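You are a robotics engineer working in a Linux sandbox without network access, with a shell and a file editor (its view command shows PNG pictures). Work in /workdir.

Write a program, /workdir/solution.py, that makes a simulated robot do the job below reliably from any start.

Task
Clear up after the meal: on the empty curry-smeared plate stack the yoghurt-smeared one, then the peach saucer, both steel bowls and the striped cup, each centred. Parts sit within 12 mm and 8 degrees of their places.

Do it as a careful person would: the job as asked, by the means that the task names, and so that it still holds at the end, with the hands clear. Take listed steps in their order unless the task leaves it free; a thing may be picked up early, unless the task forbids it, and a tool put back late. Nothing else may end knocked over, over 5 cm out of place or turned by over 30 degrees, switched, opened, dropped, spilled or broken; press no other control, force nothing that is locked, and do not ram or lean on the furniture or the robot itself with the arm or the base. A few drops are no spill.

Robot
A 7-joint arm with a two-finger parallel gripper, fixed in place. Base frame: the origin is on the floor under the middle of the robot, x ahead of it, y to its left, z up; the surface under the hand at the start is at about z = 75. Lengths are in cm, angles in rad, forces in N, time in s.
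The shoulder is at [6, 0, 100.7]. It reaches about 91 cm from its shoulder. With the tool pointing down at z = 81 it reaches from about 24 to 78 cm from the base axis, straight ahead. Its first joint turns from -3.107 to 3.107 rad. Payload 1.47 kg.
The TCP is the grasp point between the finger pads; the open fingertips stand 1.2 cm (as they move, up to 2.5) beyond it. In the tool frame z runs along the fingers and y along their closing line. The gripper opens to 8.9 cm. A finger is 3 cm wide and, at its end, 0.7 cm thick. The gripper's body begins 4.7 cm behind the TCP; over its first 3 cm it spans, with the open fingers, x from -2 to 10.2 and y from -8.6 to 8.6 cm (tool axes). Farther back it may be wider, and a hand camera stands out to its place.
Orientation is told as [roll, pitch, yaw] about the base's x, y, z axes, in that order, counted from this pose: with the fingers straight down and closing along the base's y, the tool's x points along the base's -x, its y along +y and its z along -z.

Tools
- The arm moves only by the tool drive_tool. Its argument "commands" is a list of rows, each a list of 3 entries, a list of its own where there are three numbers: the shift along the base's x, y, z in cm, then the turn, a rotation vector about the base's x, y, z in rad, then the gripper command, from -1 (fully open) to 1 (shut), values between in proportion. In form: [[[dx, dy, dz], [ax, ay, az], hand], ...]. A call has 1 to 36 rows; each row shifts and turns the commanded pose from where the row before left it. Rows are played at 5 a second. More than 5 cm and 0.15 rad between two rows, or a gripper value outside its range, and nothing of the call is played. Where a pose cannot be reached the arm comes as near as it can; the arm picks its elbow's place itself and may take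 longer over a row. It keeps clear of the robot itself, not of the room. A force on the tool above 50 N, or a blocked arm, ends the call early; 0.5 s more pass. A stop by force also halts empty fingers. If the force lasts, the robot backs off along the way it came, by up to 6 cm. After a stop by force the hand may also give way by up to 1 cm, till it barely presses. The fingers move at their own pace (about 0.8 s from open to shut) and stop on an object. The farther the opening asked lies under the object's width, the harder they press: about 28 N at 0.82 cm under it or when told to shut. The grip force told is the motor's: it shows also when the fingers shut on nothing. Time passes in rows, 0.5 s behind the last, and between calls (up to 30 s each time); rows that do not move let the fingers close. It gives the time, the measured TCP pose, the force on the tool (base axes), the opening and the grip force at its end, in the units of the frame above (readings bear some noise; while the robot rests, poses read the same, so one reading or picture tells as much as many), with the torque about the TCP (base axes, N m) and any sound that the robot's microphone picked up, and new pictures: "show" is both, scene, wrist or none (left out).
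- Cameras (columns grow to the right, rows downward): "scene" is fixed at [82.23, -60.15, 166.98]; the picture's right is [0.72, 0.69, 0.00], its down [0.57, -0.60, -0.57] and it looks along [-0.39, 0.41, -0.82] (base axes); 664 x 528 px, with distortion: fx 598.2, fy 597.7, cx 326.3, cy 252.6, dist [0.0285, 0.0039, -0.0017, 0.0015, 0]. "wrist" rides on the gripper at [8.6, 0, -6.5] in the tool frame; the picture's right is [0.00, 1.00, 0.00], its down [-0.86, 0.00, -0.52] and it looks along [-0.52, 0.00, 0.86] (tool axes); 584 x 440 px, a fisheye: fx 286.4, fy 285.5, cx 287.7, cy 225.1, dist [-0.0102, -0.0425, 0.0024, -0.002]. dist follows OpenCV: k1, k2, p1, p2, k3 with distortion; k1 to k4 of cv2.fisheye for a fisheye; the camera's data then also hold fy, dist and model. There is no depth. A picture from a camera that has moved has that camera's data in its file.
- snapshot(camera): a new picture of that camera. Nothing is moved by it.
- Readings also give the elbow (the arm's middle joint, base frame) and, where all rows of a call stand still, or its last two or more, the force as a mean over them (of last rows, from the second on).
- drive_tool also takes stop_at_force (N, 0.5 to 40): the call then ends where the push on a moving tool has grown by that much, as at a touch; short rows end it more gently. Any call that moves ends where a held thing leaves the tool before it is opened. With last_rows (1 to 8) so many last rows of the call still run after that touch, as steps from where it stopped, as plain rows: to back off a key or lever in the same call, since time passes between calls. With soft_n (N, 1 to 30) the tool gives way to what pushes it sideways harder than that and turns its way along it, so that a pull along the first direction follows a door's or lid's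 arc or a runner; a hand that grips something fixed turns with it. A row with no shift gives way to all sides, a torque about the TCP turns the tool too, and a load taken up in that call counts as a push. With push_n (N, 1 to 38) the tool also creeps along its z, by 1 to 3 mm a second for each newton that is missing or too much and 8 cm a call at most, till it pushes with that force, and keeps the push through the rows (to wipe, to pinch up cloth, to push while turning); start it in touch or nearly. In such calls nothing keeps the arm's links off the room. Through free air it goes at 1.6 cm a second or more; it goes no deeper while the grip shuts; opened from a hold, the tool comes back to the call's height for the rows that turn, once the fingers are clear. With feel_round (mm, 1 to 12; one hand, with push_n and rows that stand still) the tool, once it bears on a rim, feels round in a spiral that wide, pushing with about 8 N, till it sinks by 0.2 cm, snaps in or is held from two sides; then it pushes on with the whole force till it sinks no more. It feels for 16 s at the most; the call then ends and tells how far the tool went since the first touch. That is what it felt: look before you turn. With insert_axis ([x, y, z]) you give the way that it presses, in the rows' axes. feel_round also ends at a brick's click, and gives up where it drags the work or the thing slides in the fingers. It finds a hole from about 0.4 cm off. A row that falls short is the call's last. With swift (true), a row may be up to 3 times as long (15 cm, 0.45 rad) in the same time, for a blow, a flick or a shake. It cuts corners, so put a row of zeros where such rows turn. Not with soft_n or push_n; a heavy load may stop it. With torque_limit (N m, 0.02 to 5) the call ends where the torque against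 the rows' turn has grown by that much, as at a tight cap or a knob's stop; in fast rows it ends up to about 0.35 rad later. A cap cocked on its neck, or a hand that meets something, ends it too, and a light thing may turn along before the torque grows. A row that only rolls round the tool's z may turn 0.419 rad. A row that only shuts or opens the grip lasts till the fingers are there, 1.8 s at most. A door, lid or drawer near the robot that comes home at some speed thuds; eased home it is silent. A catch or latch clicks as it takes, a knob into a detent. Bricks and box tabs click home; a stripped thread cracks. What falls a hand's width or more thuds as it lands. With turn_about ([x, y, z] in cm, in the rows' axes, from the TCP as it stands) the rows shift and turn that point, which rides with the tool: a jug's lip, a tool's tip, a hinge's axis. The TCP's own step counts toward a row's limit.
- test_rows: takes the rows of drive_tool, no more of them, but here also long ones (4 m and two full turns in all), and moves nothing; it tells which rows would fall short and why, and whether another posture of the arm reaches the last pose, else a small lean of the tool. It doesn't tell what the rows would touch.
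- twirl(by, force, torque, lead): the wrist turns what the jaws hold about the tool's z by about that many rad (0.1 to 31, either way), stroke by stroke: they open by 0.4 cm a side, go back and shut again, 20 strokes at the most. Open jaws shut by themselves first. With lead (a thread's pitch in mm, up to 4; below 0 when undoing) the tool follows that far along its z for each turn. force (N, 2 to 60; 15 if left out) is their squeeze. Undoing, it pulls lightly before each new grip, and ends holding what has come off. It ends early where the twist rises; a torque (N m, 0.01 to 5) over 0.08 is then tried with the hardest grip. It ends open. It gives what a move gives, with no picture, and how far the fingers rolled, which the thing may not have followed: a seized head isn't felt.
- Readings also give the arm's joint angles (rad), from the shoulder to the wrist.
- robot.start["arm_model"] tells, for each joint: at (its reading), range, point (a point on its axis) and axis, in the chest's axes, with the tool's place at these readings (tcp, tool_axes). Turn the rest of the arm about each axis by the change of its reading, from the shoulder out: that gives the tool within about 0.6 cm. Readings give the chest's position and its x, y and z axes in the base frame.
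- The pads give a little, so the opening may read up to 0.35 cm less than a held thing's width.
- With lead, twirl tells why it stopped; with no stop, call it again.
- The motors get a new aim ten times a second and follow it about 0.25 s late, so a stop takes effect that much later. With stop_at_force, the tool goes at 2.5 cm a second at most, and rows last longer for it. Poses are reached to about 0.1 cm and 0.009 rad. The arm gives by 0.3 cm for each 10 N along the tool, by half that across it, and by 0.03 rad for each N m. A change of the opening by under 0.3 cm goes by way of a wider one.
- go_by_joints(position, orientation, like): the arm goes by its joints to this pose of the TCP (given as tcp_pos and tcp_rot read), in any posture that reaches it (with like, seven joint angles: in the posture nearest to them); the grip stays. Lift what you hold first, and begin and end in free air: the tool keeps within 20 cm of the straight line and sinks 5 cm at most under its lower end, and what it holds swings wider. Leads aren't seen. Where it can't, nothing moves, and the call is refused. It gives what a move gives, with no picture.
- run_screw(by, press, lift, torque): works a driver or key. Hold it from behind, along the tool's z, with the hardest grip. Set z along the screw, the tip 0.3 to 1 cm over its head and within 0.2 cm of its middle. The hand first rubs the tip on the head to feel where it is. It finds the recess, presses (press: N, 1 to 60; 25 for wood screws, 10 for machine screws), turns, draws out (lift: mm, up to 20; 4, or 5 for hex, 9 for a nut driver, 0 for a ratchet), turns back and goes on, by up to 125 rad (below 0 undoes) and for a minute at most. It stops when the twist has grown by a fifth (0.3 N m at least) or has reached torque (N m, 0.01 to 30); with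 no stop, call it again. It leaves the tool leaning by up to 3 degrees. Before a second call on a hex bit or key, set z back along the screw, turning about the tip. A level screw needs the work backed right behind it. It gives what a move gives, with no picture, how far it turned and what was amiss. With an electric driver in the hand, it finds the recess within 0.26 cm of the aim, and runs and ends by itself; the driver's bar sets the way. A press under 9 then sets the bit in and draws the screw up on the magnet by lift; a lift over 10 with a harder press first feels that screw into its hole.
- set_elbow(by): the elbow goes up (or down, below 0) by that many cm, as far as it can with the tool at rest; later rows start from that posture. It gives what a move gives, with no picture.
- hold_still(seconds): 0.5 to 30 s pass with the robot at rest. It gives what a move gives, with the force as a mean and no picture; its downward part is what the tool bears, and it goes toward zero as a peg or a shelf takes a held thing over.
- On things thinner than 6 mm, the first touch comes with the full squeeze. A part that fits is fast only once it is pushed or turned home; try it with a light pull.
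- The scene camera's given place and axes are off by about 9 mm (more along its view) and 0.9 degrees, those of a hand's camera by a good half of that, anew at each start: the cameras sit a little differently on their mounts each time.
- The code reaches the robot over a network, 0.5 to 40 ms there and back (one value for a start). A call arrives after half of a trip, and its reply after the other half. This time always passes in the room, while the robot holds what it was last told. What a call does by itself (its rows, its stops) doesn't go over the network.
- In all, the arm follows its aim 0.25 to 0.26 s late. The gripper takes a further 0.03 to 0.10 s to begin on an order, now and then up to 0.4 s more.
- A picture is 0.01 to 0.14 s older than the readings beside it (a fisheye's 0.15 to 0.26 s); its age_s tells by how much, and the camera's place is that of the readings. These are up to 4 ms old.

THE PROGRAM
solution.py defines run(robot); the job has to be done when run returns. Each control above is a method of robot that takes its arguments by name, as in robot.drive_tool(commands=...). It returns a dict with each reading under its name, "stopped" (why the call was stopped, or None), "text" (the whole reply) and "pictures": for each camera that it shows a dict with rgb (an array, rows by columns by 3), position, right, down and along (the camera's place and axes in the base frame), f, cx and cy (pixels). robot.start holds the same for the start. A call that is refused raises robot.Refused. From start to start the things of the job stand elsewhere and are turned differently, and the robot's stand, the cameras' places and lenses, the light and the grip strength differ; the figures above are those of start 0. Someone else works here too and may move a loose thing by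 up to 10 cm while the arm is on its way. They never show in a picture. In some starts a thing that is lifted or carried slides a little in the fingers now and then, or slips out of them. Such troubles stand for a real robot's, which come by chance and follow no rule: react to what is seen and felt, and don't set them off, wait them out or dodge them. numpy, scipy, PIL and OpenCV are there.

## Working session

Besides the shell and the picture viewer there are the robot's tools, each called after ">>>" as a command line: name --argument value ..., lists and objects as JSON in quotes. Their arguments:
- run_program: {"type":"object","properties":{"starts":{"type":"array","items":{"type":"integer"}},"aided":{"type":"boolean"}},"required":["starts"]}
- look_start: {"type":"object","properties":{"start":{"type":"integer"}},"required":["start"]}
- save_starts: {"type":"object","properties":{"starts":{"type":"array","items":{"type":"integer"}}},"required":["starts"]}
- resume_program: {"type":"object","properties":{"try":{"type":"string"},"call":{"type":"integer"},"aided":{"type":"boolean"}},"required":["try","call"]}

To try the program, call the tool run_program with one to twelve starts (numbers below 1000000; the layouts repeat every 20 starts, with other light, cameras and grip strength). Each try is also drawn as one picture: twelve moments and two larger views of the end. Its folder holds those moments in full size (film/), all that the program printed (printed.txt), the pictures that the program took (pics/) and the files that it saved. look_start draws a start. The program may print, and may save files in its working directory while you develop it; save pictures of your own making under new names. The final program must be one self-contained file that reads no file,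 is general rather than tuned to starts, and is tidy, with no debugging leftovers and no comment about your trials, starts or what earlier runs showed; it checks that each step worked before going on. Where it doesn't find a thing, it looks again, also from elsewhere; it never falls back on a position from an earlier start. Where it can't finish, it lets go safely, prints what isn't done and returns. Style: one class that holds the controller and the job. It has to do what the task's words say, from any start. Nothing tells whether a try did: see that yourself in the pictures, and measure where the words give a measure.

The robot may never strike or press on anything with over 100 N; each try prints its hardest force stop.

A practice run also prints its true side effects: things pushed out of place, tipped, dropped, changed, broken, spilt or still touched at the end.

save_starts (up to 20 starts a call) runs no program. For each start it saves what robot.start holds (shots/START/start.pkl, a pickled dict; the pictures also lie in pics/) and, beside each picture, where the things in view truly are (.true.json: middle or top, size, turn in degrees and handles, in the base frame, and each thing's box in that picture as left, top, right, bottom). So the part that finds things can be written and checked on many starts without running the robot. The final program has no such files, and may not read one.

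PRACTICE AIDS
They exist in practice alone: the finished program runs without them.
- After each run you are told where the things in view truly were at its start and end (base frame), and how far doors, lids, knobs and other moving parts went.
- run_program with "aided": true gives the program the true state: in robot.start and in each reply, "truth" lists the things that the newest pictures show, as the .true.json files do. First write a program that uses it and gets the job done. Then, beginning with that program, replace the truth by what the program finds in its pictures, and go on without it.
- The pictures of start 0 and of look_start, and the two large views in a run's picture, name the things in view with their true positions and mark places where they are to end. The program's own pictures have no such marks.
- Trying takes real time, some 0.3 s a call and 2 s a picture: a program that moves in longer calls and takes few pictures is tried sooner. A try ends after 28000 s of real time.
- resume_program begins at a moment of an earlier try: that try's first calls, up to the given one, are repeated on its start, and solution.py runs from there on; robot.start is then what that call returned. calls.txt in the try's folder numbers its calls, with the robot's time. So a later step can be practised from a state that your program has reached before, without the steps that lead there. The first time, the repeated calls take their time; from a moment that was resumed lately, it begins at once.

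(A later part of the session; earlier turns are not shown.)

>>> run_program --starts '[5,16,7,0]' --aided true

```text
start 5: the program crashed; ended at 9 s after 7 calls; force stops 0; side effects: none; picture: runs/008_start5/film.png
truly, at the start (base frame, cm): curry plate middle [65.7, 2.6, 76.4], turned -95.0 degrees; yoghurt plate middle [52.4, -10.6, 76.4], turned -60.0 degrees; peach saucer middle [86.4, 0.4, 76.1], turned -139.0 degrees; steel bowl middle [21.7, -37.8, 76.5], turned -135.0 degrees; steel bowl middle [57.9, -48.3, 76.5], turned -132.0 degrees; striped cup middle [39.6, -21.8, 78.4], turned -125.0 degrees
truly, at the end (base frame, cm): curry plate middle [65.7, 2.6, 76.4], turned -95.0 degrees; yoghurt plate middle [52.4, -10.6, 76.4], turned -60.0 degrees; peach saucer middle [86.4, 0.4, 76.1], turned -139.0 degrees; steel bowl middle [21.7, -37.8, 76.5], turned -135.0 degrees; steel bowl middle [57.9, -48.3, 76.5], turned -132.0 degrees; striped cup middle [39.6, -21.8, 78.4], turned -125.0 degrees; jug lid middle [65.8, -33.3, 99.7], turned -43.0 degrees; jug lid middle [72.8, -16.6, 97.0], turned -17.0 degrees; paper scrap middle [37.3, -29.9, 75.1], its own corners [[39.9, -27.7, 75.0], [34.4, -28.1, 75.0], [34.8, -32.1, 75.0], [40.3, -31.7, 75.0]], 100% lying open; water jug middle [64.2, -31.8, 86.9], turned -43.0 degrees; water jug middle [70.4, -15.8, 85.9], turned -17.0 degrees; newspaper sheet middle [38.3, -39.9, 75.1], its own corners [[47.4, -30.6, 75.1], [31.0, -29.2, 75.2], [29.3, -49.1, 75.0], [45.7, -50.5, 75.3]], 100% lying open
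Traceback (most recent call last):
  File "solution.py", line 699, in run
    try: d.job()
         ~~~~~^^
  File "solution.py", line 683, in job
    s.survey(); s.stacked=[s.things['curry plate']]
    ~~~~~~~~^^
  File "solution.py", line 667, in survey
    s.travel(*camera_pose(eye,eye+2*heading(az+d)-51*UP,az+d)); s.snap('survey')
    ~~~~~~~~^^^^^^^^^^^^^^^^^^^^^^^^^^^^^^^^^^^^^^^^^^^^^^^^^^
  File "solution.py", line 323, in travel
    self.hop(goal[0], place, axes)
    ~~~~~~~~^^^^^^^^^^^^^^^^^^^^^^
  File "solution.py", line 281, in hop
    reply = self.command("go_by_joints", position=place.tolist(), orientation=angles.tolist(),
  File "solution.py", line 628, in command
    try: r=super().command(name,**k)
           ~~~~~~~~~~~~~~~^^^^^^^^^^
  File "solution.py", line 240, in command
    raise Trouble(f"the robot refused a move ({refusal})") from None
<run_path>.Trouble: the robot refused a move (it found no way there; nothing moved)

start 16: the program crashed; ended at 10 s after 9 calls; force stops 0; side effects: none; picture: runs/008_start16/film.png
truly, at the start (base frame, cm): curry plate middle [43.3, -29.6, 76.4], turned -140.0 degrees; yoghurt plate middle [24.5, -29.6, 76.4], turned -105.0 degrees; peach saucer middle [55.6, -44.4, 76.1], turned 179.0 degrees; steel bowl middle [-17.6, -28.1, 76.5], turned 174.0 degrees; steel bowl middle [0.2, -56.7, 76.5], turned 179.0 degrees; striped cup middle [7.6, -28.4, 78.4], turned -170.0 degrees; jug lid middle [18.0, -55.1, 99.7], turned -88.0 degrees; water jug middle [17.9, -52.9, 86.9], turned -88.0 degrees; jug lid middle [34.7, -48.3, 97.0], turned -62.0 degrees; paper scrap middle [0.2, -32.5, 75.1], its own corners [[3.6, -32.8, 75.0], [-0.6, -29.2, 75.0], [-3.1, -32.3, 75.0], [1.1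, -35.8, 75.0]], 100% lying open; newspaper sheet middle [-6.1, -40.3, 75.1], its own corners [[6.8, -40.1, 75.1], [-3.8, -27.6, 75.2], [-19.1, -40.5, 75.0], [-8.4, -53.0, 75.3]], 100% lying open; water jug middle [33.6, -46.0, 85.9], turned -62.0 degrees; plastic wrapper middle [-20.0, -38.6, 75.2], its own corners [[-13.1, -35.5, 75.5], [-27.0, -35.7, 75.2], [-26.9, -41.6, 75.0], [-13.0, -41.4, 75.2]], 100% lying open; bread cloth middle [-20.6, -50.9, 76.1], its own corners [[-13.7, -52.6, 75.2], [-14.8, -43.7, 75.6], [-28.1, -53.5, 70.5], [-13.9, -56.4, 75.8]], 31% lying open
truly, at the end (base frame, cm): curry plate middle [43.3, -29.6, 76.4], turned -140.0 degrees; yoghurt plate middle [24.5, -29.6, 76.4], turned -105.0 degrees; peach saucer middle [55.6, -44.4, 76.1], turned 179.0 degrees; steel bowl middle [-17.6, -28.1, 76.5], turned 174.0 degrees; steel bowl middle [0.2, -56.7, 76.5], turned 179.0 degrees; striped cup middle [7.6, -28.4, 78.4], turned -170.0 degrees; jug lid middle [18.0, -55.1, 99.7], turned -88.0 degrees
Traceback (most recent call last):
  File "solution.py", line 699, in run
    try: d.job()
         ~~~~~^^
  File "solution.py", line 683, in job
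    s.survey(); s.stacked=[s.things['curry plate']]
    ~~~~~~~~^^
  File "solution.py", line 667, in survey
    s.travel(*camera_pose(eye,eye+2*heading(az+d)-51*UP,az+d)); s.snap('survey')
    ~~~~~~~~^^^^^^^^^^^^^^^^^^^^^^^^^^^^^^^^^^^^^^^^^^^^^^^^^^
  File "solution.py", line 323, in travel
    self.hop(goal[0], place, axes)
    ~~~~~~~~^^^^^^^^^^^^^^^^^^^^^^
  File "solution.py", line 281, in hop
    reply = self.command("go_by_joints", position=place.tolist(), orientation=angles.tolist(),
  File "solution.py", line 628, in command
    try: r=super().command(name,**k)
           ~~~~~~~~~~~~~~~^^^^^^^^^^
  File "solution.py", line 240, in command
    raise Trouble(f"the robot refused a move ({refusal})") from None
<run_path>.Trouble: the robot refused a move (it found no way there; nothing moved)

start 7: the program ran to its end; ended at 201 s after 156 calls; force stops 0; side effects: none; picture: runs/008_start7/film.png
truly, at the start (base frame, cm): curry plate middle [29.6, 38.3, 76.4], turned -50.0 degrees; yoghurt plate middle [29.6, 19.5, 76.4], turned -15.0 degrees; peach saucer middle [44.0, 50.6, 76.1], turned -93.0 degrees; steel bowl middle [29.1, -24.4, 76.5], turned -97.0 degrees; steel bowl middle [54.6, -2.8, 76.5], turned -88.0 degrees; striped cup middle [28.4, 2.5, 78.4], turned -84.0 degrees; jug lid middle [48.2, 29.8, 97.0], turned 28.0 degrees; water jug middle [46.0, 28.6, 85.9], turned 28.0 degrees; jug lid middle [55.1, 13.0, 99.7], turned 2.0 degrees; water jug middle [52.9, 12.9, 86.9], turned 2.0 degrees; holder cap middle [25.5, 51.6, 76.4], turned -49.0 degrees; chicken scrap middle [63.0, 46.8, 76.5], turned -117.0 degrees; chicken scrap middle [65.1, 44.1, 76.7], turned -70.0 degrees; toothpick holder middle [27.9, 53.9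, 76.4], turned -46.0 degrees; chicken bone middle [64.5, 46.1, 76.6], turned -142.0 degrees; chicken scrap middle [67.2, 45.5, 76.5], turned -105.0 degrees
truly, at the end (base frame, cm): curry plate middle [29.7, 38.1, 76.4], turned -50.0 degrees; yoghurt plate middle [29.7, 38.1, 76.9], turned -28.0 degrees; peach saucer middle [29.4, 38.4, 77.1], turned -110.0 degrees; steel bowl middle [30.1, 37.7, 78.0], turned -7.0 degrees; steel bowl middle [30.1, 37.7, 78.8], turned 93.0 degrees; striped cup middle [28.5, 37.7, 81.1], turned -160.0 degrees; holder cap middle [25.5, 51.6, 76.4], turned -49.0 degrees; jug lid middle [48.2, 29.8, 97.0], turned 28.0 degrees; toothpick holder middle [27.9, 53.9, 76.4], turned -46.0 degrees; water jug middle [46.0, 28.6, 85.9], turned 28.0 degrees; pizza box inner wall middle [37.5, 63.1, 75.1], turned to -0.0 degrees (shut 90.0, open 0.0); pizza box wall top middle [37.5, 66.0, 75.1], turned to -0.0 degrees (shut 90.0, open 0.0); pizza box left front ear middle [25.7, 69.1, 75.1], turned to -0.0 degrees (shut 90.0, open 0.0); pizza box front wall middle [37.5, 69.0, 75.1], turned to -0.0 degrees (shut 90.0, open 0.0); chicken scrap middle [63.0, 46.8, 76.5], turned -117.0 degrees; water jug middle [52.9, 12.9, 86.9], turned 2.0 degrees
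truly, parts that move: pizza box inner wall turns from 90 (shut) to 0 (open) degrees: -0 at the start, -0 to -0 on the way, -0 at the end; pizza box left front ear turns from 90 (shut) to 0 (open) degrees: -0 at the start, -0 to -0 on the way, -0 at the end; pizza box wall top turns from 90 (shut) to 0 (open) degrees: -0 at the start, -0 to -0 on the way, -0 at the end; pizza box front wall turns from 90 (shut) to 0 (open) degrees: -0 at the start, -0 to -0 on the way, -0 at the end; pizza box right front ear turns from 90 (shut) to 0 (open) degrees: -0 at the start, -0 to -0 on the way, -0 at the end; pizza box left side turns from 90 (shut) to 0 (open) degrees: 0 at the start, 0 to 0 on the way, 0 at the end

start 0: the program crashed; ended at 9 s after 6 calls; force stops 0; side effects: none; picture: runs/008_start0/film.png
truly, at the start (base frame, cm): curry plate middle [55.1, -0.9, 76.4], turned -95.0 degrees; yoghurt plate middle [41.8, -14.2, 76.4], turned -60.0 degrees; peach saucer middle [75.6, -4.9, 76.1], turned -143.0 degrees; steel bowl middle [9.5, -43.6, 76.5], turned -125.0 degrees; steel bowl middle [48.0, -53.5, 76.5], turned -137.0 degrees; striped cup middle [29.0, -25.3, 78.4], turned -125.0 degrees; jug lid middle [62.2, -20.1, 97.0], turned -17.0 degrees; jug lid middle [55.2, -36.8, 99.7], turned -43.0 degrees; water jug middle [59.8, -19.4, 85.9], turned -17.0 degrees; water jug middle [53.6, -35.3, 86.9], turned -43.0 degrees; paper scrap middle [26.7, -33.4, 75.1], its own corners [[29.3, -31.2, 75.0], [23.8, -31.7, 75.0], [24.2, -35.7, 75.0], [29.6, -35.2, 75.0]], 100% lying open; newspaper sheet middle [27.7, -43.4, 75.1], its own corners [[36.8, -34.1, 75.1], [20.4, -32.8, 75.2], [18.7, -52.7, 75.0], [35.1, -54.1, 75.3]],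 100% lying open; holder cap middle [61.5, 11.4, 76.4], turned -94.0 degrees
truly, at the end (base frame, cm): curry plate middle [55.1, -0.9, 76.4], turned -95.0 degrees; yoghurt plate middle [41.8, -14.2, 76.4], turned -60.0 degrees; peach saucer middle [75.6, -4.9, 76.1], turned -143.0 degrees; steel bowl middle [9.5, -43.6, 76.5], turned -125.0 degrees; steel bowl middle [48.0, -53.5, 76.5], turned -137.0 degrees; striped cup middle [29.0, -25.3, 78.4], turned -125.0 degrees; paper scrap middle [26.7, -33.4, 75.1], its own corners [[29.3, -31.2, 75.0], [23.8, -31.7, 75.0], [24.2, -35.7, 75.0], [29.6, -35.2, 75.0]], 100% lying open; newspaper sheet middle [27.7, -43.4, 75.1], its own corners [[36.8, -34.1, 75.1], [20.4, -32.8, 75.2], [18.7, -52.7, 75.0], [35.1, -54.1, 75.3]], 100% lying open; plastic wrapper middle [16.7, -52.0, 75.2], its own corners [[19.4, -44.9, 75.5], [9.7, -55.0, 75.2], [14.0, -59.1, 75.0], [23.7, -49.1, 75.2]], 100% lying open; jug lid middle [55.2, -36.8, 99.7], turned -43.0 degrees; bread cloth middle [25.0, -61.1, 76.1], its own corners [[31.1, -57.5, 75.2], [24.0, -52.0, 75.6], [21.5, -68.3, 70.5], [33.6, -60.3, 75.8]], 31% lying open
Traceback (most recent call last):
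  File "solution.py", line 699, in run
    try: d.job()
         ~~~~~^^
  File "solution.py", line 683, in job
    s.survey(); s.stacked=[s.things['curry plate']]
    ~~~~~~~~^^
  File "solution.py", line 667, in survey
    s.travel(*camera_pose(eye,eye+2*heading(az+d)-51*UP,az+d)); s.snap('survey')
    ~~~~~~~~^^^^^^^^^^^^^^^^^^^^^^^^^^^^^^^^^^^^^^^^^^^^^^^^^^
  File "solution.py", line 323, in travel
    self.hop(goal[0], place, axes)
    ~~~~~~~~^^^^^^^^^^^^^^^^^^^^^^
  File "solution.py", line 281, in hop
    reply = self.command("go_by_joints", position=place.tolist(), orientation=angles.tolist(),
  File "solution.py", line 628, in command
    try: r=super().command(name,**k)
           ~~~~~~~~~~~~~~~^^^^^^^^^^
  File "solution.py", line 240, in command
    raise Trouble(f"the robot refused a move ({refusal})") from None
<run_path>.Trouble: the robot refused a move (it found no way there; nothing moved)
```

```bash
cd /workdir; for r in $(ls -d runs/* | tail -4); do echo $r; grep -v '^   \.' $r/log.txt | grep -v '^==' | cut -c1-130; done
```

```text
runs/008_start0
az -0.4157360038222203
REFUSED go_by_joints {'position': [11.939600030916479, -37.93362728490291, 113.84082994471434], 'orientation': [1.1102230246251565
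real 10.059667348861694
runs/008_start16
az -1.2483211222265682
REFUSED go_by_joints {'position': [18.177726800258473, -36.42519820117483, 113.84082994471434], 'orientation': [-1.110223024625156
real 12.04278016090393
runs/008_start5
az -0.06122910745838628
REFUSED go_by_joints {'position': [24.7287071814407, -33.51649985944872, 113.84082994471434], 'orientation': [-2.220446049250313e-
real 8.879414558410645
runs/008_start7
az 0.6643250707176241
HAND yoghurt plate true-pred [0.24 0.04 0.46] tilt 1 pred 0.1 gap 0.69
HAND yoghurt plate true-pred [-0.02 -0.08 -1.53] tilt 10 pred 0.0 gap 0.61
HAND yoghurt plate true-pred [-0.14  0.14  0.11] tilt 18 pred 7.9 gap 0.61
DOWN yoghurt plate [ 0.5  -0.2   2.33] 12
PLACED yoghurt plate [0.  0.  0.5] tilt 0
HAND peach saucer true-pred [ 0.5  -0.01  0.92] tilt 3 pred 0.1 gap 0.43
HAND peach saucer true-pred [ 0.13  0.1  -0.15] tilt 2 pred 0.1 gap 0.42
HAND peach saucer true-pred [-0.11  0.05  0.01] tilt 3 pred 4.8 gap 0.42
DOWN peach saucer [0.2  0.   1.17] 3
PLACED peach saucer [-0.3   0.2   0.37] tilt 0
HAND steel bowl 1 true-pred [-0.1  -0.09  0.37] tilt 5 pred 0.2 gap 0.56
HAND steel bowl 1 true-pred [-0.03  0.07 -0.05] tilt 5 pred 0.2 gap 0.56
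DOWN steel bowl 1 [ 0.   -0.2   2.02] 5
PLACED steel bowl 1 [ 0.   -0.2   1.72] tilt 0
HAND steel bowl 2 true-pred [-0.12  0.02  0.3 ] tilt 5 pred 0.2 gap 0.61
HAND steel bowl 2 true-pred [-0.02 -0.1  -0.15] tilt 5 pred 0.3 gap 0.58
DOWN steel bowl 2 [0.   0.1  3.32] 5
PLACED steel bowl 2 [ 0.2  -0.2   2.72] tilt 6
HAND striped cup true-pred [ 0.05 -0.03 -0.09] tilt 0 pred 0.2 gap 7.33
HAND striped cup true-pred [-0.    0.06 -0.05] tilt 0 pred 0.2 gap 7.33
DOWN striped cup [0.07 0.06 6.72] 0
PLACED striped cup [0.07 0.06 6.72] tilt 1
END curry plate [0. 0. 0.] 0
END yoghurt plate [0.  0.  0.5] 0
END peach saucer [-0.3   0.3   0.37] 0
END steel bowl 1 [ 0.4  -0.4   2.52] 0
END steel bowl 2 [ 0.4  -0.4   2.52] 0
END striped cup [0.07 0.06 6.72] 1
real 336.86810636520386
```

```bash
cd /workdir && ls -la . src runs && cat src/a_head.py
```

```text
.:
total 108
drwxr-xr-x  8 agent agent  4096 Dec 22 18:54 .
drwxr-xr-x 22 root  root   4096 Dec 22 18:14 ..
-rw-r--r--  1 agent agent   943 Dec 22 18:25 e1.py
-rw-r--r--  1 agent agent  1953 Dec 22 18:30 e2.py
-rw-r--r--  1 agent agent  1809 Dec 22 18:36 e3.py
-rw-r--r--  1 agent agent  3064 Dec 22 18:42 e4.py
-rw-r--r--  1 agent agent  6360 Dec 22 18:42 lib.py
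-rw-r--r--  1 agent agent     0 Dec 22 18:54 log.txt
-rw-r--r--  1 agent agent  1100 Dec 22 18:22 mont.py
-rw-r--r--  1 agent agent   432 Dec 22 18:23 mont2.py
drwxr-xr-x  2 agent agent  4096 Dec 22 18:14 pics
drwxr-xr-x 13 agent agent  4096 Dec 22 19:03 runs
drwxr-xr-x 22 agent agent  4096 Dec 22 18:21 shots
-rw-r--r--  1 agent agent   718 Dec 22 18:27 show.py
-rw-r--r--  1 agent agent 36329 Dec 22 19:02 solution.py
drwxr-xr-x  2 agent agent  4096 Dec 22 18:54 src
drwxr-xr-x  3 agent agent  4096 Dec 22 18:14 start0
drwxr-xr-x  2 agent agent  4096 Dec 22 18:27 v

runs:
total 52
drwxr-xr-x 13 agent agent 4096 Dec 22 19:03 .
drwxr-xr-x  8 agent agent 4096 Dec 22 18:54 ..
drwxr-xr-x  4 agent agent 4096 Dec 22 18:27 002_start10
drwxr-xr-x  4 agent agent 4096 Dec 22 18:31 003_start10
drwxr-xr-x  4 agent agent 4096 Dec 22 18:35 004_start10
drwxr-xr-x  4 agent agent 4096 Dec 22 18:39 005_start10
drwxr-xr-x  4 agent agent 4096 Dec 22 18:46 006_start10
drwxr-xr-x  4 agent agent 4096 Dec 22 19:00 007_start10
drwxr-xr-x  4 agent agent 4096 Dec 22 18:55 007_start5
drwxr-xr-x  4 agent agent 4096 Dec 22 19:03 008_start0
drwxr-xr-x  4 agent agent 4096 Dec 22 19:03 008_start16
drwxr-xr-x  4 agent agent 4096 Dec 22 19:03 008_start5
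drwxr-xr-x  4 agent agent 4096 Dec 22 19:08 008_start7

src:
total 52
drwxr-xr-x 2 agent agent  4096 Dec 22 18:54 .
drwxr-xr-x 8 agent agent  4096 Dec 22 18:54 ..
-rw-r--r-- 1 agent agent  5413 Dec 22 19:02 a_head.py
-rw-r--r-- 1 agent agent 19836 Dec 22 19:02 c_arm.py
-rw-r--r-- 1 agent agent  5312 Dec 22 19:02 dev_aided.py
-rw-r--r-- 1 agent agent  5768 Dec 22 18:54 e_job.py
"""Stack the dishes of a finished meal on the empty curry plate.

Everything is found with the hand camera, by the round rims of known size. Plates, saucer and
bowls are pinched at the rim with the hand leaning along the wall; the cup is gripped across.
Lengths are in cm, angles in rad, all in the base frame.
"""
from types import SimpleNamespace as Record

import cv2
import numpy as np
from scipy.optimize import least_squares
from scipy.sparse import coo_matrix
from scipy.sparse.csgraph import dijkstra
from scipy.spatial import ConvexHull
from scipy.spatial.transform import Rotation

TABLE = 75.0
UP = np.array([0.0, 0.0, 1.0])
TOOL_DOWN = np.diag([-1.0, 1.0, -1.0])
CAMERA_PLACE = np.array([8.6, 0.0, -6.5])
CAMERA_AXES = np.array([[0, 1, 0], [-0.856, 0, -0.517], [-0.517, 0, 0.856]])  # right, down, along
OPEN = 8.9
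MAST = (-8.5, 17.5, 3.0, 0.0, 200.0)  # the pole on the robot's own stand
rad = np.radians

# A pinch: the hand's lean from upright, the opening, and the outer fingertip's place (radius,
# height). sag is how far the dish then hangs; dip is how far its free side is lowered to set it
# down; release lists steps of the outer fingertip (outward, up, lean, opening).
PLATE = Record(
    name="plate", radius=9.25, height=2.75, foot=6.1, floor=0.7,
    lean=rad(54), gap=2.0, tip=(7.25, 0.8), sag=rad(11), dip=rad(8), held=(0.35, 1.4),
    release=[(0, 0.1, 0, 2.0), (2.4, 0.7, rad(-22), 3.5), (1.5, 0.6, 0, 3.5), (0, 4, 0, 3.5)])
SAUCER = Record(
    name="saucer", radius=6.9, height=2.1, foot=4.2, floor=0.42,
    lean=rad(45), gap=2.0, tip=(6.05, 0.65), sag=rad(15), dip=rad(5), held=(0.15, 1.2),
    release=[(0, 0.1, 0, 1.8), (1.6, 0.9, rad(-20), 3.0), (1.0, 1.0, 0, 3.0), (0, 4, 0, 3.0)])
BOWL = Record(
    name="bowl", radius=4.8, height=3.0, foot=2.9, floor=0.5,
    lean=rad(32), gap=2.0, tip=(4.55, 1.0), sag=rad(2), dip=0.0, held=(0.2, 1.2),
    release=[(0, 0.1, 0, 2.0), (1.0, 1.2, rad(-10), 2.6), (0.8, 1.2, 0, 2.6), (0, 4, 0, 2.6)])
CUP = Record(
    name="cup", radius=3.6, height=6.8, foot=2.6, floor=0.5,
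    lean=0.0, gap=OPEN, tip=None, sag=0.0, dip=0.0, held=(6.0, 7.8), release=None)


# ---------------------------------------------------------------- geometry

def heading(angle):
    angle = np.asarray(angle, float)
    return np.stack([np.cos(angle), np.sin(angle), np.zeros_like(angle)], -1)


def turn(vector):
    return Rotation.from_rotvec(vector).as_matrix()


def spin(angle):
    """Rotation about the vertical, for one angle or many."""
    return turn(np.asarray(angle, float)[..., None] * UP)


def unit(vector):
    return vector / np.linalg.norm(vector, axis=-1, keepdims=True)


def upright_to(normal):
    """The least rotation that takes the vertical to normal."""
    axis = np.cross(UP, normal)
    size = np.linalg.norm(axis, axis=-1, keepdims=True)
    return turn(axis * np.arctan2(size, normal[..., 2:]) / (size + 1e-12))


def tilt_of(normal):
    return float(np.arccos(np.clip(normal[2], -1, 1)))


def apart(a, b):
    """Level distance between two points."""
    return float(np.hypot(a[0] - b[0], a[1] - b[1]))


def fingertip_reach(gap):
    """How far the fingertips stand beyond the TCP; they swing on 5.5 cm links."""
    return np.sqrt(5.5 ** 2 - (gap / 2 - 0.9) ** 2) - 3.0


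def hand_spheres(gap):
    """The hand as spheres (x, y, z, radius) in the tool frame."""
    half = [(0, gap / 2 + 0.2, 0.6, 1.4), (0, gap / 2 + 0.9, -2.0, 1.6),
            (0, 3.9 + 0.37 * gap, -4.8, 1.4), (0, 3.6 + 0.37 * gap, -7.5, 1.6), (0, 1.8, -7.5, 2.9)]
    middle = [(0, 0, -11.5, 4.7), (-4.5, 0, -10, 2.8), (0, 0, -16, 4.6), (0, 0, -21, 5.0),
              (0, 0, -26, 5.2), (8.8, 0, -7.5, 2.6), (6, 0, -11.5, 2.2)]
    return np.array(half + [(x, -y, z, r) for x, y, z, r in half] + middle, float)


def gaps_to(posts, points, radius, half_height=0.0):
    """Distances from spheres, or from discs of some thickness, to upright cylinders.

    posts has rows (x, y, radius, bottom, top); the result has one last axis more than points.
    """
    side = np.hypot(points[..., 0, None] - posts[:, 0], points[..., 1, None] - posts[:, 1])
    side = side - posts[:, 2]
    over = np.maximum(points[..., 2, None] - posts[:, 4], posts[:, 3] - points[..., 2, None])
    if half_height:
        side, over, radius = side - radius, over - half_height, 0.0
    outside = np.hypot(np.maximum(side, 0), np.maximum(over, 0))
    return outside + np.minimum(np.maximum(side, over), 0) - np.asarray(radius)[..., None]


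def grip_in_dish(kind, side):
    """Pose of the tool that takes a dish from its +x side, counted from the rim's middle."""
    out = np.array([np.cos(kind.lean), 0, -np.sin(kind.lean)])
    along = np.array([-np.sin(kind.lean), 0, -np.cos(kind.lean)])
    axes = np.column_stack([np.cross(side * out, along), side * out, along])
    if kind.tip is None:
        return np.array([0, 0, -1.2]), axes
    tip = np.array([kind.tip[0], 0, kind.tip[1] - kind.height])
    return tip - out * kind.gap / 2 - along * fingertip_reach(kind.gap), axes


def camera_pose(eye, target, roll):
    """Tool poses that put the hand camera at eye, aimed at target, on the side roll of the hand."""
    along = unit(target - eye)
    right = unit(np.cross(along, heading(roll)))
    axes = np.stack([right, np.cross(along, right), along], -1) @ CAMERA_AXES
    axes = Rotation.from_matrix(axes).as_matrix()
    return eye - axes @ CAMERA_PLACE, axes
```

```bash
cd /workdir && cat src/c_arm.py
```

```text
class Trouble(Exception):
    """A step didn't work; the job may try it again."""


class DishStacker:
    """The arm's controller and the job."""

    def __init__(self, robot):
        self.robot = robot
        self.reading = robot.start
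        self.aim = self.pose()
        self.opening = OPEN
        self.mount = np.zeros(6)
        self.things = {}
        self.stacked = []
        self.random = np.random.default_rng(0)
        model, chest = robot.start["arm_model"], np.array(robot.start["chest position"])
        self.model = Record(
            at=np.array(model["at"]), range=np.array(model["range"]),
            point=np.array(model["point"]) + chest, axis=unit(np.array(model["axis"])),
            tcp=np.array(model["tcp"]) + chest, tool=np.array(model["tool_axes"]).T)
        self.shoulder = self.model.point[0]

    # ------------------------------------------------------------ the arm's model

    def forward(self, joints):
        """TCP, tool axes, and each joint's point and axis, for many postures."""
        model = self.model
        rot, shift = np.tile(np.eye(3), (len(joints), 1, 1)), np.zeros((len(joints), 3))
        points, axes = [], []
        for point, axis, angle in zip(model.point, model.axis, (joints - model.at).T):
            points.append(rot @ point + shift)
            axes.append(rot @ axis)
            rot = rot @ turn(angle[:, None] * axis)
            shift = points[-1] - rot @ point
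        return rot @ model.tcp + shift, rot @ model.tool, np.stack(points, 1), np.stack(axes, 1)

    def postures(self, places, axes):
        """Elbow-up joint angles for many tool poses, and which of them are within reach."""
        wrist = places - 25 * axes[:, :, 2] - self.shoulder
        joints = np.tile([0, 0.2, 0, 1.8, 0, 1.3, 0], (len(places), 1))
        joints[:, 0] = np.arctan2(wrist[:, 1], wrist[:, 0])
        free = [0, 1, 3, 4, 5]
        for _ in range(14):
            tcp, tool, points, shafts = self.forward(joints)
            error = np.hstack([(places - tcp) / 30, np.cross(tool[:, :, 2], axes[:, :, 2])])
            swing = np.cross(shafts[:, free], tool[:, None, :, 2])
            jacobian = np.concatenate([np.cross(shafts[:, free], (tcp[:, None] - points[:, free])) / 30,
                                       np.cross(tool[:, None, :, 2], swing)], 2)
            normal = jacobian @ jacobian.transpose(0, 2, 1) + 1e-3 * np.eye(5)
            step = np.linalg.solve(normal, jacobian @ error[:, :, None])[:, :, 0]
            joints[:, free] += step * np.minimum(1, 0.6 / (abs(step).max(1, keepdims=True) + 1e-9))
            joints[:, 3] = np.clip(joints[:, 3], 0.3, 3.15)
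        tcp, tool, _, _ = self.forward(joints)
        joints[:, 6] = np.arctan2((axes[:, :, 0] * tool[:, :, 1]).sum(1),
                                  (axes[:, :, 0] * tool[:, :, 0]).sum(1))
        good = np.linalg.norm(places - tcp, axis=1) < 0.1
        good &= np.linalg.norm(tool[:, :, 2] - axes[:, :, 2], axis=1) < 0.01
        return joints, good & (self.joint_room(joints) > 0.04)

    def joint_room(self, joints):
        low, high = self.model.range.T
        room = np.minimum(joints - low, high - joints)
        room[:, 3] = np.minimum(room[:, 3], joints[:, 3] - 0.35)
        room[:, 5] = np.minimum(room[:, 5], joints[:, 5] - 0.15)
        return room.min(1)

    def clearance(self, joints, posts, gap, floor=TABLE):
        """Least distance of the arm from the posts, the table and the robot's own column and mast."""
        tcp, tool, points, shafts = self.forward(joints)
        hand = hand_spheres(gap)
        back = np.array([0, 8, 16, 24, 32.0])
        forearm = points[:, 4, None] - shafts[:, 4, None] * back[:, None]
        upper = points[:, 1, None] + shafts[:, 2, None] * np.array([[14.0], [24.0]])
        centres = np.hstack([tcp[:, None] + hand[:, :3] @ tool.transpose(0, 2, 1), forearm,
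                             points[:, 3, None], upper])
        radii = np.r_[hand[:, 3], 7.5, 7.5, 6.0, 6.0, 7.5, 8.5, 6.5, 6.5]
        column = np.array([[*self.shoulder[:2], 6.5, 0, self.shoulder[2] + 7]])
        least = gaps_to(column, centres[:, :len(hand) + 1], radii[:len(hand) + 1]).min((1, 2))
        least = np.minimum(least, (centres[:, :, 2] - radii).min(1) - floor)
        return np.minimum(least, gaps_to(np.vstack([posts, MAST]), centres, radii).min((1, 2)))

    def posts(self, without=()):
        """What stands on the table, as upright cylinders (x, y, radius, bottom, top)."""
        rows = []
        for thing in self.things.values():
            if any(thing is other for other in without):
                continue
            x, y, z = thing.centre
            rise = thing.kind.radius * np.sin(tilt_of(thing.normal))
            rows.append((x, y, thing.kind.radius, TABLE, z + rise))
            for reach, radius, bottom, top in getattr(thing.kind, "parts", ()):
                angle = thing.handle if thing.handle is not None else np.arange(0, 6.2, 0.4)
                for way in np.atleast_2d(heading(angle)):
                    rows.append((x + reach * way[0], y + reach * way[1], radius, z + bottom, z + top))
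        return np.array(rows, float).reshape(-1, 5)

    # ------------------------------------------------------------ moving

    def pose(self):
        axes = Rotation.from_euler("xyz", self.reading["tcp_rot"]).as_matrix() @ TOOL_DOWN
        return np.array(self.reading["tcp_pos"], float), axes

    def joints(self):
        return np.array(self.reading["joint angles"], float)

    def command(self, name, **arguments):
        try:
            self.reading = getattr(self.robot, name)(**arguments)
        except self.robot.Refused as refusal:
            raise Trouble(f"the robot refused a move ({refusal})") from None
        return self.reading

    def drive(self, steps, pace=2.0, touch=None, rest=0):
        """Go in straight lines through steps of (place, axes, opening).

        With touch (N) the move ends at a contact; tells whether it did.
        """
        rows = []
        for place, axes, opening in steps:
            shift = place - self.aim[0]
            twist = Rotation.from_matrix(axes @ self.aim[1].T).as_rotvec()
            count = 1 + int(max(np.linalg.norm(shift) / pace,
                                np.linalg.norm(twist) / min(0.14, 0.1 * pace)))
            for gap in np.linspace(self.opening, opening, count + 1)[1:]:
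                rows.append([(shift / count).tolist(), (twist / count).tolist(), 1 - 2 * gap / OPEN])
            self.aim, self.opening = (place, axes), opening
        rows += [[[0, 0, 0], [0, 0, 0], 1 - 2 * self.opening / OPEN]] * rest
        guard = {"stop_at_force": touch} if touch else {}
        for first in range(0, len(rows), 36):
            reply = self.command("drive_tool", commands=rows[first:first + 36], **guard)
            short = any(key.startswith("out of reach") for key in reply)
            if reply["stopped"] or short:
                self.aim = self.pose()
                if touch and "as much as was asked" in (reply["stopped"] or ""):
                    return True
                raise Trouble(reply["stopped"] or "a pose was out of reach")
        return False

    def shift(self, by, **how):
        return self.drive([(self.aim[0] + by, self.aim[1], self.opening)], **how)

    def set_opening(self, gap):
        self.opening = gap
        self.drive([], rest=4)

    def hop(self, joints, place=None, axes=None):
        """One short move by the joints, to a posture and the pose that goes with it."""
        if place is None:
            place, axes = (part[0] for part in self.forward(joints[None])[:2])
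        angles = Rotation.from_matrix(axes @ TOOL_DOWN).as_euler("xyz")
        reply = self.command("go_by_joints", position=place.tolist(), orientation=angles.tolist(),
                             like=joints.tolist())
        self.aim = self.pose() if reply["stopped"] else (place, axes)
        if reply["stopped"]:
            raise Trouble(reply["stopped"])

    def travel(self, place, axes):
        """Take the empty hand to a pose, round and over all that stands on the table."""
        goal, good = self.postures(place[None], axes[None])
        if not good[0]:
            raise Trouble("a pose is out of reach")
        ends = np.vstack([self.joints(), goal])
        posts = self.posts()
        nodes = np.vstack([ends, self.stopovers(ends, place, axes)])
        room = self.clearance(nodes, posts, self.opening)
        weights = np.array([1.5, 1.5, 1, 1, 0.5, 0.5, 0.25])
        cost = np.linalg.norm((nodes[:, None] - nodes) * weights, axis=2) + 0.15
        cost[room < min(3.0, room[:2].min())] = np.inf
        checked = set()
        while True:
            total, before = dijkstra(cost, indices=0, return_predecessors=True)
            if not np.isfinite(total[1]):
                raise Trouble("there is no free way to a pose")
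            way = [1]
            while way[0]:
                way.insert(0, before[way[0]])
            legs = set(zip(way, way[1:]))
            if legs <= checked:
                break
            for a, b in legs - checked:
                share = np.linspace(0, 1, 30)
                need = np.minimum(3.5, np.minimum(room[a] + 10 * share, room[b] + 10 * (1 - share)))
                between = np.linspace(nodes[a], nodes[b], 30)
                if (self.clearance(between, posts, self.opening) < need - 0.5).any():
                    cost[a, b] = np.inf
                checked.add((a, b))
        stops = []
        for a, b in zip(way, way[1:]):
            count = 1 + int(abs((nodes[b] - nodes[a]) * weights).max() / 0.9)
            stops.extend(np.linspace(nodes[a], nodes[b], count + 1)[1:])
        for joints in stops[:-1]:
            self.hop(joints)
        self.hop(goal[0], place, axes)

    def stopovers(self, ends, place, axes):
        """Postures over both ends of a journey, and some high over the table between them."""
        here = self.pose()
        places, turns = [], []
        for point, tool in (here, (place, axes)):
            inward = unit((self.shoulder - point) * [1, 1, 0])
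            for rise in (5, 10, 16, 23, 30):
                for pull in (0, 8, 16):
                    places.append(point + rise * UP + pull * inward)
                    turns.append(tool)
        near, good = self.postures(np.array(places), np.array(turns))
        high = ends[0] + (ends[1] - ends[0]) * self.random.uniform(-0.1, 1.1, (40, 1))
        high[:, 1:6] = [-0.2, 0, 1.5, 0, 1.8] + self.random.uniform(-0.3, 0.3, (40, 5)) * [1, 0, 1, 1, 1]
        return np.vstack([near[good], high[self.joint_room(high) > 0.05]])

    def viewpoint(self, target, distance=24.0, slant=rad(20), unlike=()):
        """The best free pose from which the hand camera sees target, not near the eyes in unlike."""
        grid = np.meshgrid(np.arange(0, 6.2, rad(30)), np.arange(0, 6.2, rad(30)),
                           slant + rad([0, 15, 30]), distance + np.array([0, 7, 15.0]))
        bearing, roll, slants, far = (part.ravel() for part in grid)
        eyes = target + far[:, None] * (np.sin(slants)[:, None] * heading(bearing)
                                        + np.cos(slants)[:, None] * UP)
        places, axes = camera_pose(eyes, target + 0.15 * far[:, None] * -heading(roll), roll)
        joints, good = self.postures(places, axes)
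        posts = self.posts()
        room = self.clearance(joints, posts, self.opening)
        cost = np.linalg.norm((joints - self.joints()) * [1, 1, 0, 1, 0.5, 0.5, 0.25], axis=1)
        cost += 4 * (slants - slant) + 0.12 * (far - distance) + np.maximum(0, 6 - room)
        cost += 3 * np.maximum(0, 0.3 - self.joint_room(joints)) + 2 * np.maximum(0, axes[:, 2, 2] + 0.7)
        tall = posts[posts[:, 4] > TABLE + 12]
        sight = np.linspace(eyes, target, 12)[:-2]
        cost += 1.5 * np.maximum(0, 5 - gaps_to(tall, sight, 0.0).min((0, 2), initial=99))
        for eye in unlike:
            between = np.arccos(np.clip(unit(eyes - target) @ unit(eye - target), -1, 1))
            cost += 8 * np.maximum(0, rad(40) - between)
        cost[~good | (room < 3)] = np.inf
        best = cost.argmin()
        if not np.isfinite(cost[best]):
            raise Trouble("there is no place to look from")
        return places[best], axes[best]

    # ------------------------------------------------------------ planning a carry

    def carry_map(self, dish, grip, start):
        """A grid of ways to hold the level dish between start and the stack, with their costs.

        The dish keeps low, rising only over what is in its way, and stays among the things seen
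        on the table, so that it would land on the table if it slipped.
        """
        kind, goal = dish.kind, self.things["curry plate"].centre
        length = max(apart(start, goal), 1e-3)
        along = heading(np.arctan2(goal[1] - start[1], goal[0] - start[0]))
        count = int(round(length / 2.5))
        pitch = length / count if count else 2.5
        i, j = np.meshgrid(np.arange(-4, count + 5), np.arange(-9, 10), indexing="ij")
        spots = start + (i * pitch)[..., None] * along + (j * 2.0)[..., None] * np.cross(UP, along)
        posts = self.posts(without=[dish])
        low = posts[posts[:, 4] < TABLE + 10]
        beside = np.hypot(spots[..., 0, None] - low[:, 0], spots[..., 1, None] - low[:, 1]) - low[:, 2]
        lift = (low[:, 4] - TABLE + 1.3 - 0.9 * np.maximum(0, beside - kind.foot - 1.2)).max(-1)
        lift = np.maximum(lift, 2.5)
        spots[..., 2] = TABLE + lift + kind.height
        tall = posts[posts[:, 4] >= TABLE + 10]
        room = gaps_to(tall, spots - 0.5 * UP, kind.radius, 0.5).min(-1, initial=99)
        outside = (spots[..., :2] @ self.table[:, :2].T + self.table[:, 2]).max(-1)
        spot_cost = 1 + 0.3 * (lift - 2.5) ** 2 + 0.15 * np.maximum(0, outside - 1) ** 2

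        angles = np.arange(24) * rad(15)
        places = (spots[:, :, None] + spin(angles) @ grip[0]).reshape(-1, 3)
        axes = np.tile(spin(angles) @ grip[1], (i.size, 1, 1))
        joints, good = self.postures(places, axes)
        gap = 1.0 if kind.tip else OPEN
        room = np.minimum(np.repeat(room, 24), self.clearance(joints, posts, gap, TABLE - 5))
        cost = np.repeat(spot_cost, 24) + self.crowding(room, joints)
        cost[~good] = np.inf
        index = np.arange(cost.size).reshape(*i.shape, 24)
        return Record(places=places, axes=axes, joints=joints, cost=cost, index=index, angles=angles,
                      starts=index[4, 9], goals=index[4 + count, 9], pitch=pitch)

    def crowding(self, room, joints):
        """What it costs to come near things or near the joints' limits."""
        return (0.8 * np.maximum(0, 3 - room) ** 2 + 300 * np.maximum(0, 0.3 - room)
                + 30 * np.maximum(0, 0.35 - self.joint_room(joints)))

    @staticmethod
    def cheapest_way(grid, start_costs, goal_costs):
        """The cost and the nodes of the best way through a carry map."""
        size = grid.cost.size
        tails, heads, weights = [np.full(24, size)], [grid.starts], [start_costs + 1e-6]
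        for di, dj, dk in np.ndindex(3, 3, 3):
            di, dj, dk = di - 1, dj - 1, dk - 1
            tail = grid.index[1:-1, 1:-1].ravel()
            head = np.roll(grid.index, (-di, -dj, -dk), (0, 1, 2))[1:-1, 1:-1].ravel()
            length = np.linalg.norm([di * grid.pitch, dj * 2.0, dk * 2.0])
            weight = length * (grid.cost[tail] + grid.cost[head] + 1e-6) / 2 if length else np.inf
            smooth = abs(grid.joints[tail] - grid.joints[head]).max(1) < 0.7
            tails.append(tail), heads.append(head), weights.append(np.where(smooth, weight, np.inf))
        tails, heads, weights = (np.concatenate(part) for part in (tails, heads, weights))
        keep = np.isfinite(weights)
        graph = coo_matrix((weights[keep], (tails[keep], heads[keep])), shape=(size + 1, size + 1))
        total, before = dijkstra(graph.tocsr(), indices=size, return_predecessors=True)
        total = total[grid.goals] + goal_costs
        way = [grid.goals[total.argmin()]]
        while np.isfinite(total.min()) and before[way[0]] != size:
            way.insert(0, before[way[0]])
        return total.min(), way

    def sweep_costs(self, poses, posts):
        """For each heading, the cost of the worst of some (places, axes, opening) poses."""
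        worst = 0.0
        for places, axes, gap in poses:
            joints, good = self.postures(places, axes)
            cost = self.crowding(self.clearance(joints, posts, gap, TABLE - 5), joints)
            worst = np.maximum(worst, np.where(good, cost, np.inf))
        return 10 * worst

    def set_down_costs(self, dish, grip, angles):
        """The cost of setting the dish on the stack and letting go, for each heading."""
        places, axes = self.set_down_pose(dish, (spin(angles) @ grip[0], spin(angles) @ grip[1]))
        poses = [(places, axes, dish.kind.gap), (places + 8 * UP, axes, dish.kind.gap)]
        if dish.kind.release:
            out = unit((spin(angles) @ grip[0]) * [1, 1, 0])
            lean = sum(step[2] for step in dish.kind.release)
            poses.append((places + 2.5 * out + 3 * UP, turn(lean * np.cross(UP, out)) @ axes, 3.5))
        return self.sweep_costs(poses, self.posts(without=[dish] + self.stacked))

    def set_down_pose(self, dish, grip):
        """Tool pose at which a dish, held level by grip, stands in the middle of the stack."""
        kind = dish.kind
        seat = self.things["curry plate"].centre * [1, 1, 0] + (TABLE + self.seat_height(dish)) * UP
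        if not kind.dip:
            return seat + kind.height * UP + grip[0], grip[1]
        out = unit(grip[0] * [1, 1, 0])
        dip = turn(-kind.dip * np.cross(UP, out))
        arm = grip[0] + kind.height * UP + kind.foot * out
        return seat - kind.foot * out + (dip @ arm[..., None])[..., 0], dip @ grip[1]

    def seat_height(self, dish):
        """How high over the table the foot of the dish belongs in the stack."""
        below = [thing for thing in self.stacked if thing is not dish]
        return sum(under.kind.floor if under.kind is over.kind else min(under.kind.floor, 0.43)
                   for under, over in zip(below, below[1:] + [dish]))

    def choose_grip(self, dish):
        """The pose from which the dish is best taken, given the way to the stack and the room there."""
        kind, frame = dish.kind, upright_to(dish.normal)
        first = dish.handle if dish.handle is not None else self.random.uniform(0, rad(15))
        posts = self.posts(without=[dish])
        choices = []
        for side in (1, -1) if kind.tip else (1,):
            place, axes = (spin(first) @ part for part in grip_in_dish(kind, side))
            sag = turn(kind.sag * np.cross(UP, heading(first)))
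            hanging = (place, sag @ axes)
            grid = self.carry_map(dish, hanging, dish.centre)
            turns = frame @ spin(grid.angles)
            places, tools = dish.centre + turns @ place, turns @ axes
            back = places - 3.5 * tools[:, :, 2]
            costs = self.sweep_costs([(places, tools, kind.gap), (back, tools, kind.gap),
                                      (back + 7 * UP, tools, kind.gap)], posts)
            if kind.tip is None:
                across = abs(np.cos(grid.angles))
                costs += np.where(across < 0.72, 40 * across ** 2, np.inf)
            total, way = self.cheapest_way(grid, costs, self.set_down_costs(dish, hanging, grid.angles))
            choices.append((total, turns[way[0] % 24] @ place, tools[way[0] % 24]))
        total, offset, axes = min(choices, key=lambda choice: choice[0])
        if not total < 5000:
            raise Trouble(f"there is no room to take the {dish.name}")
        return offset, axes
```

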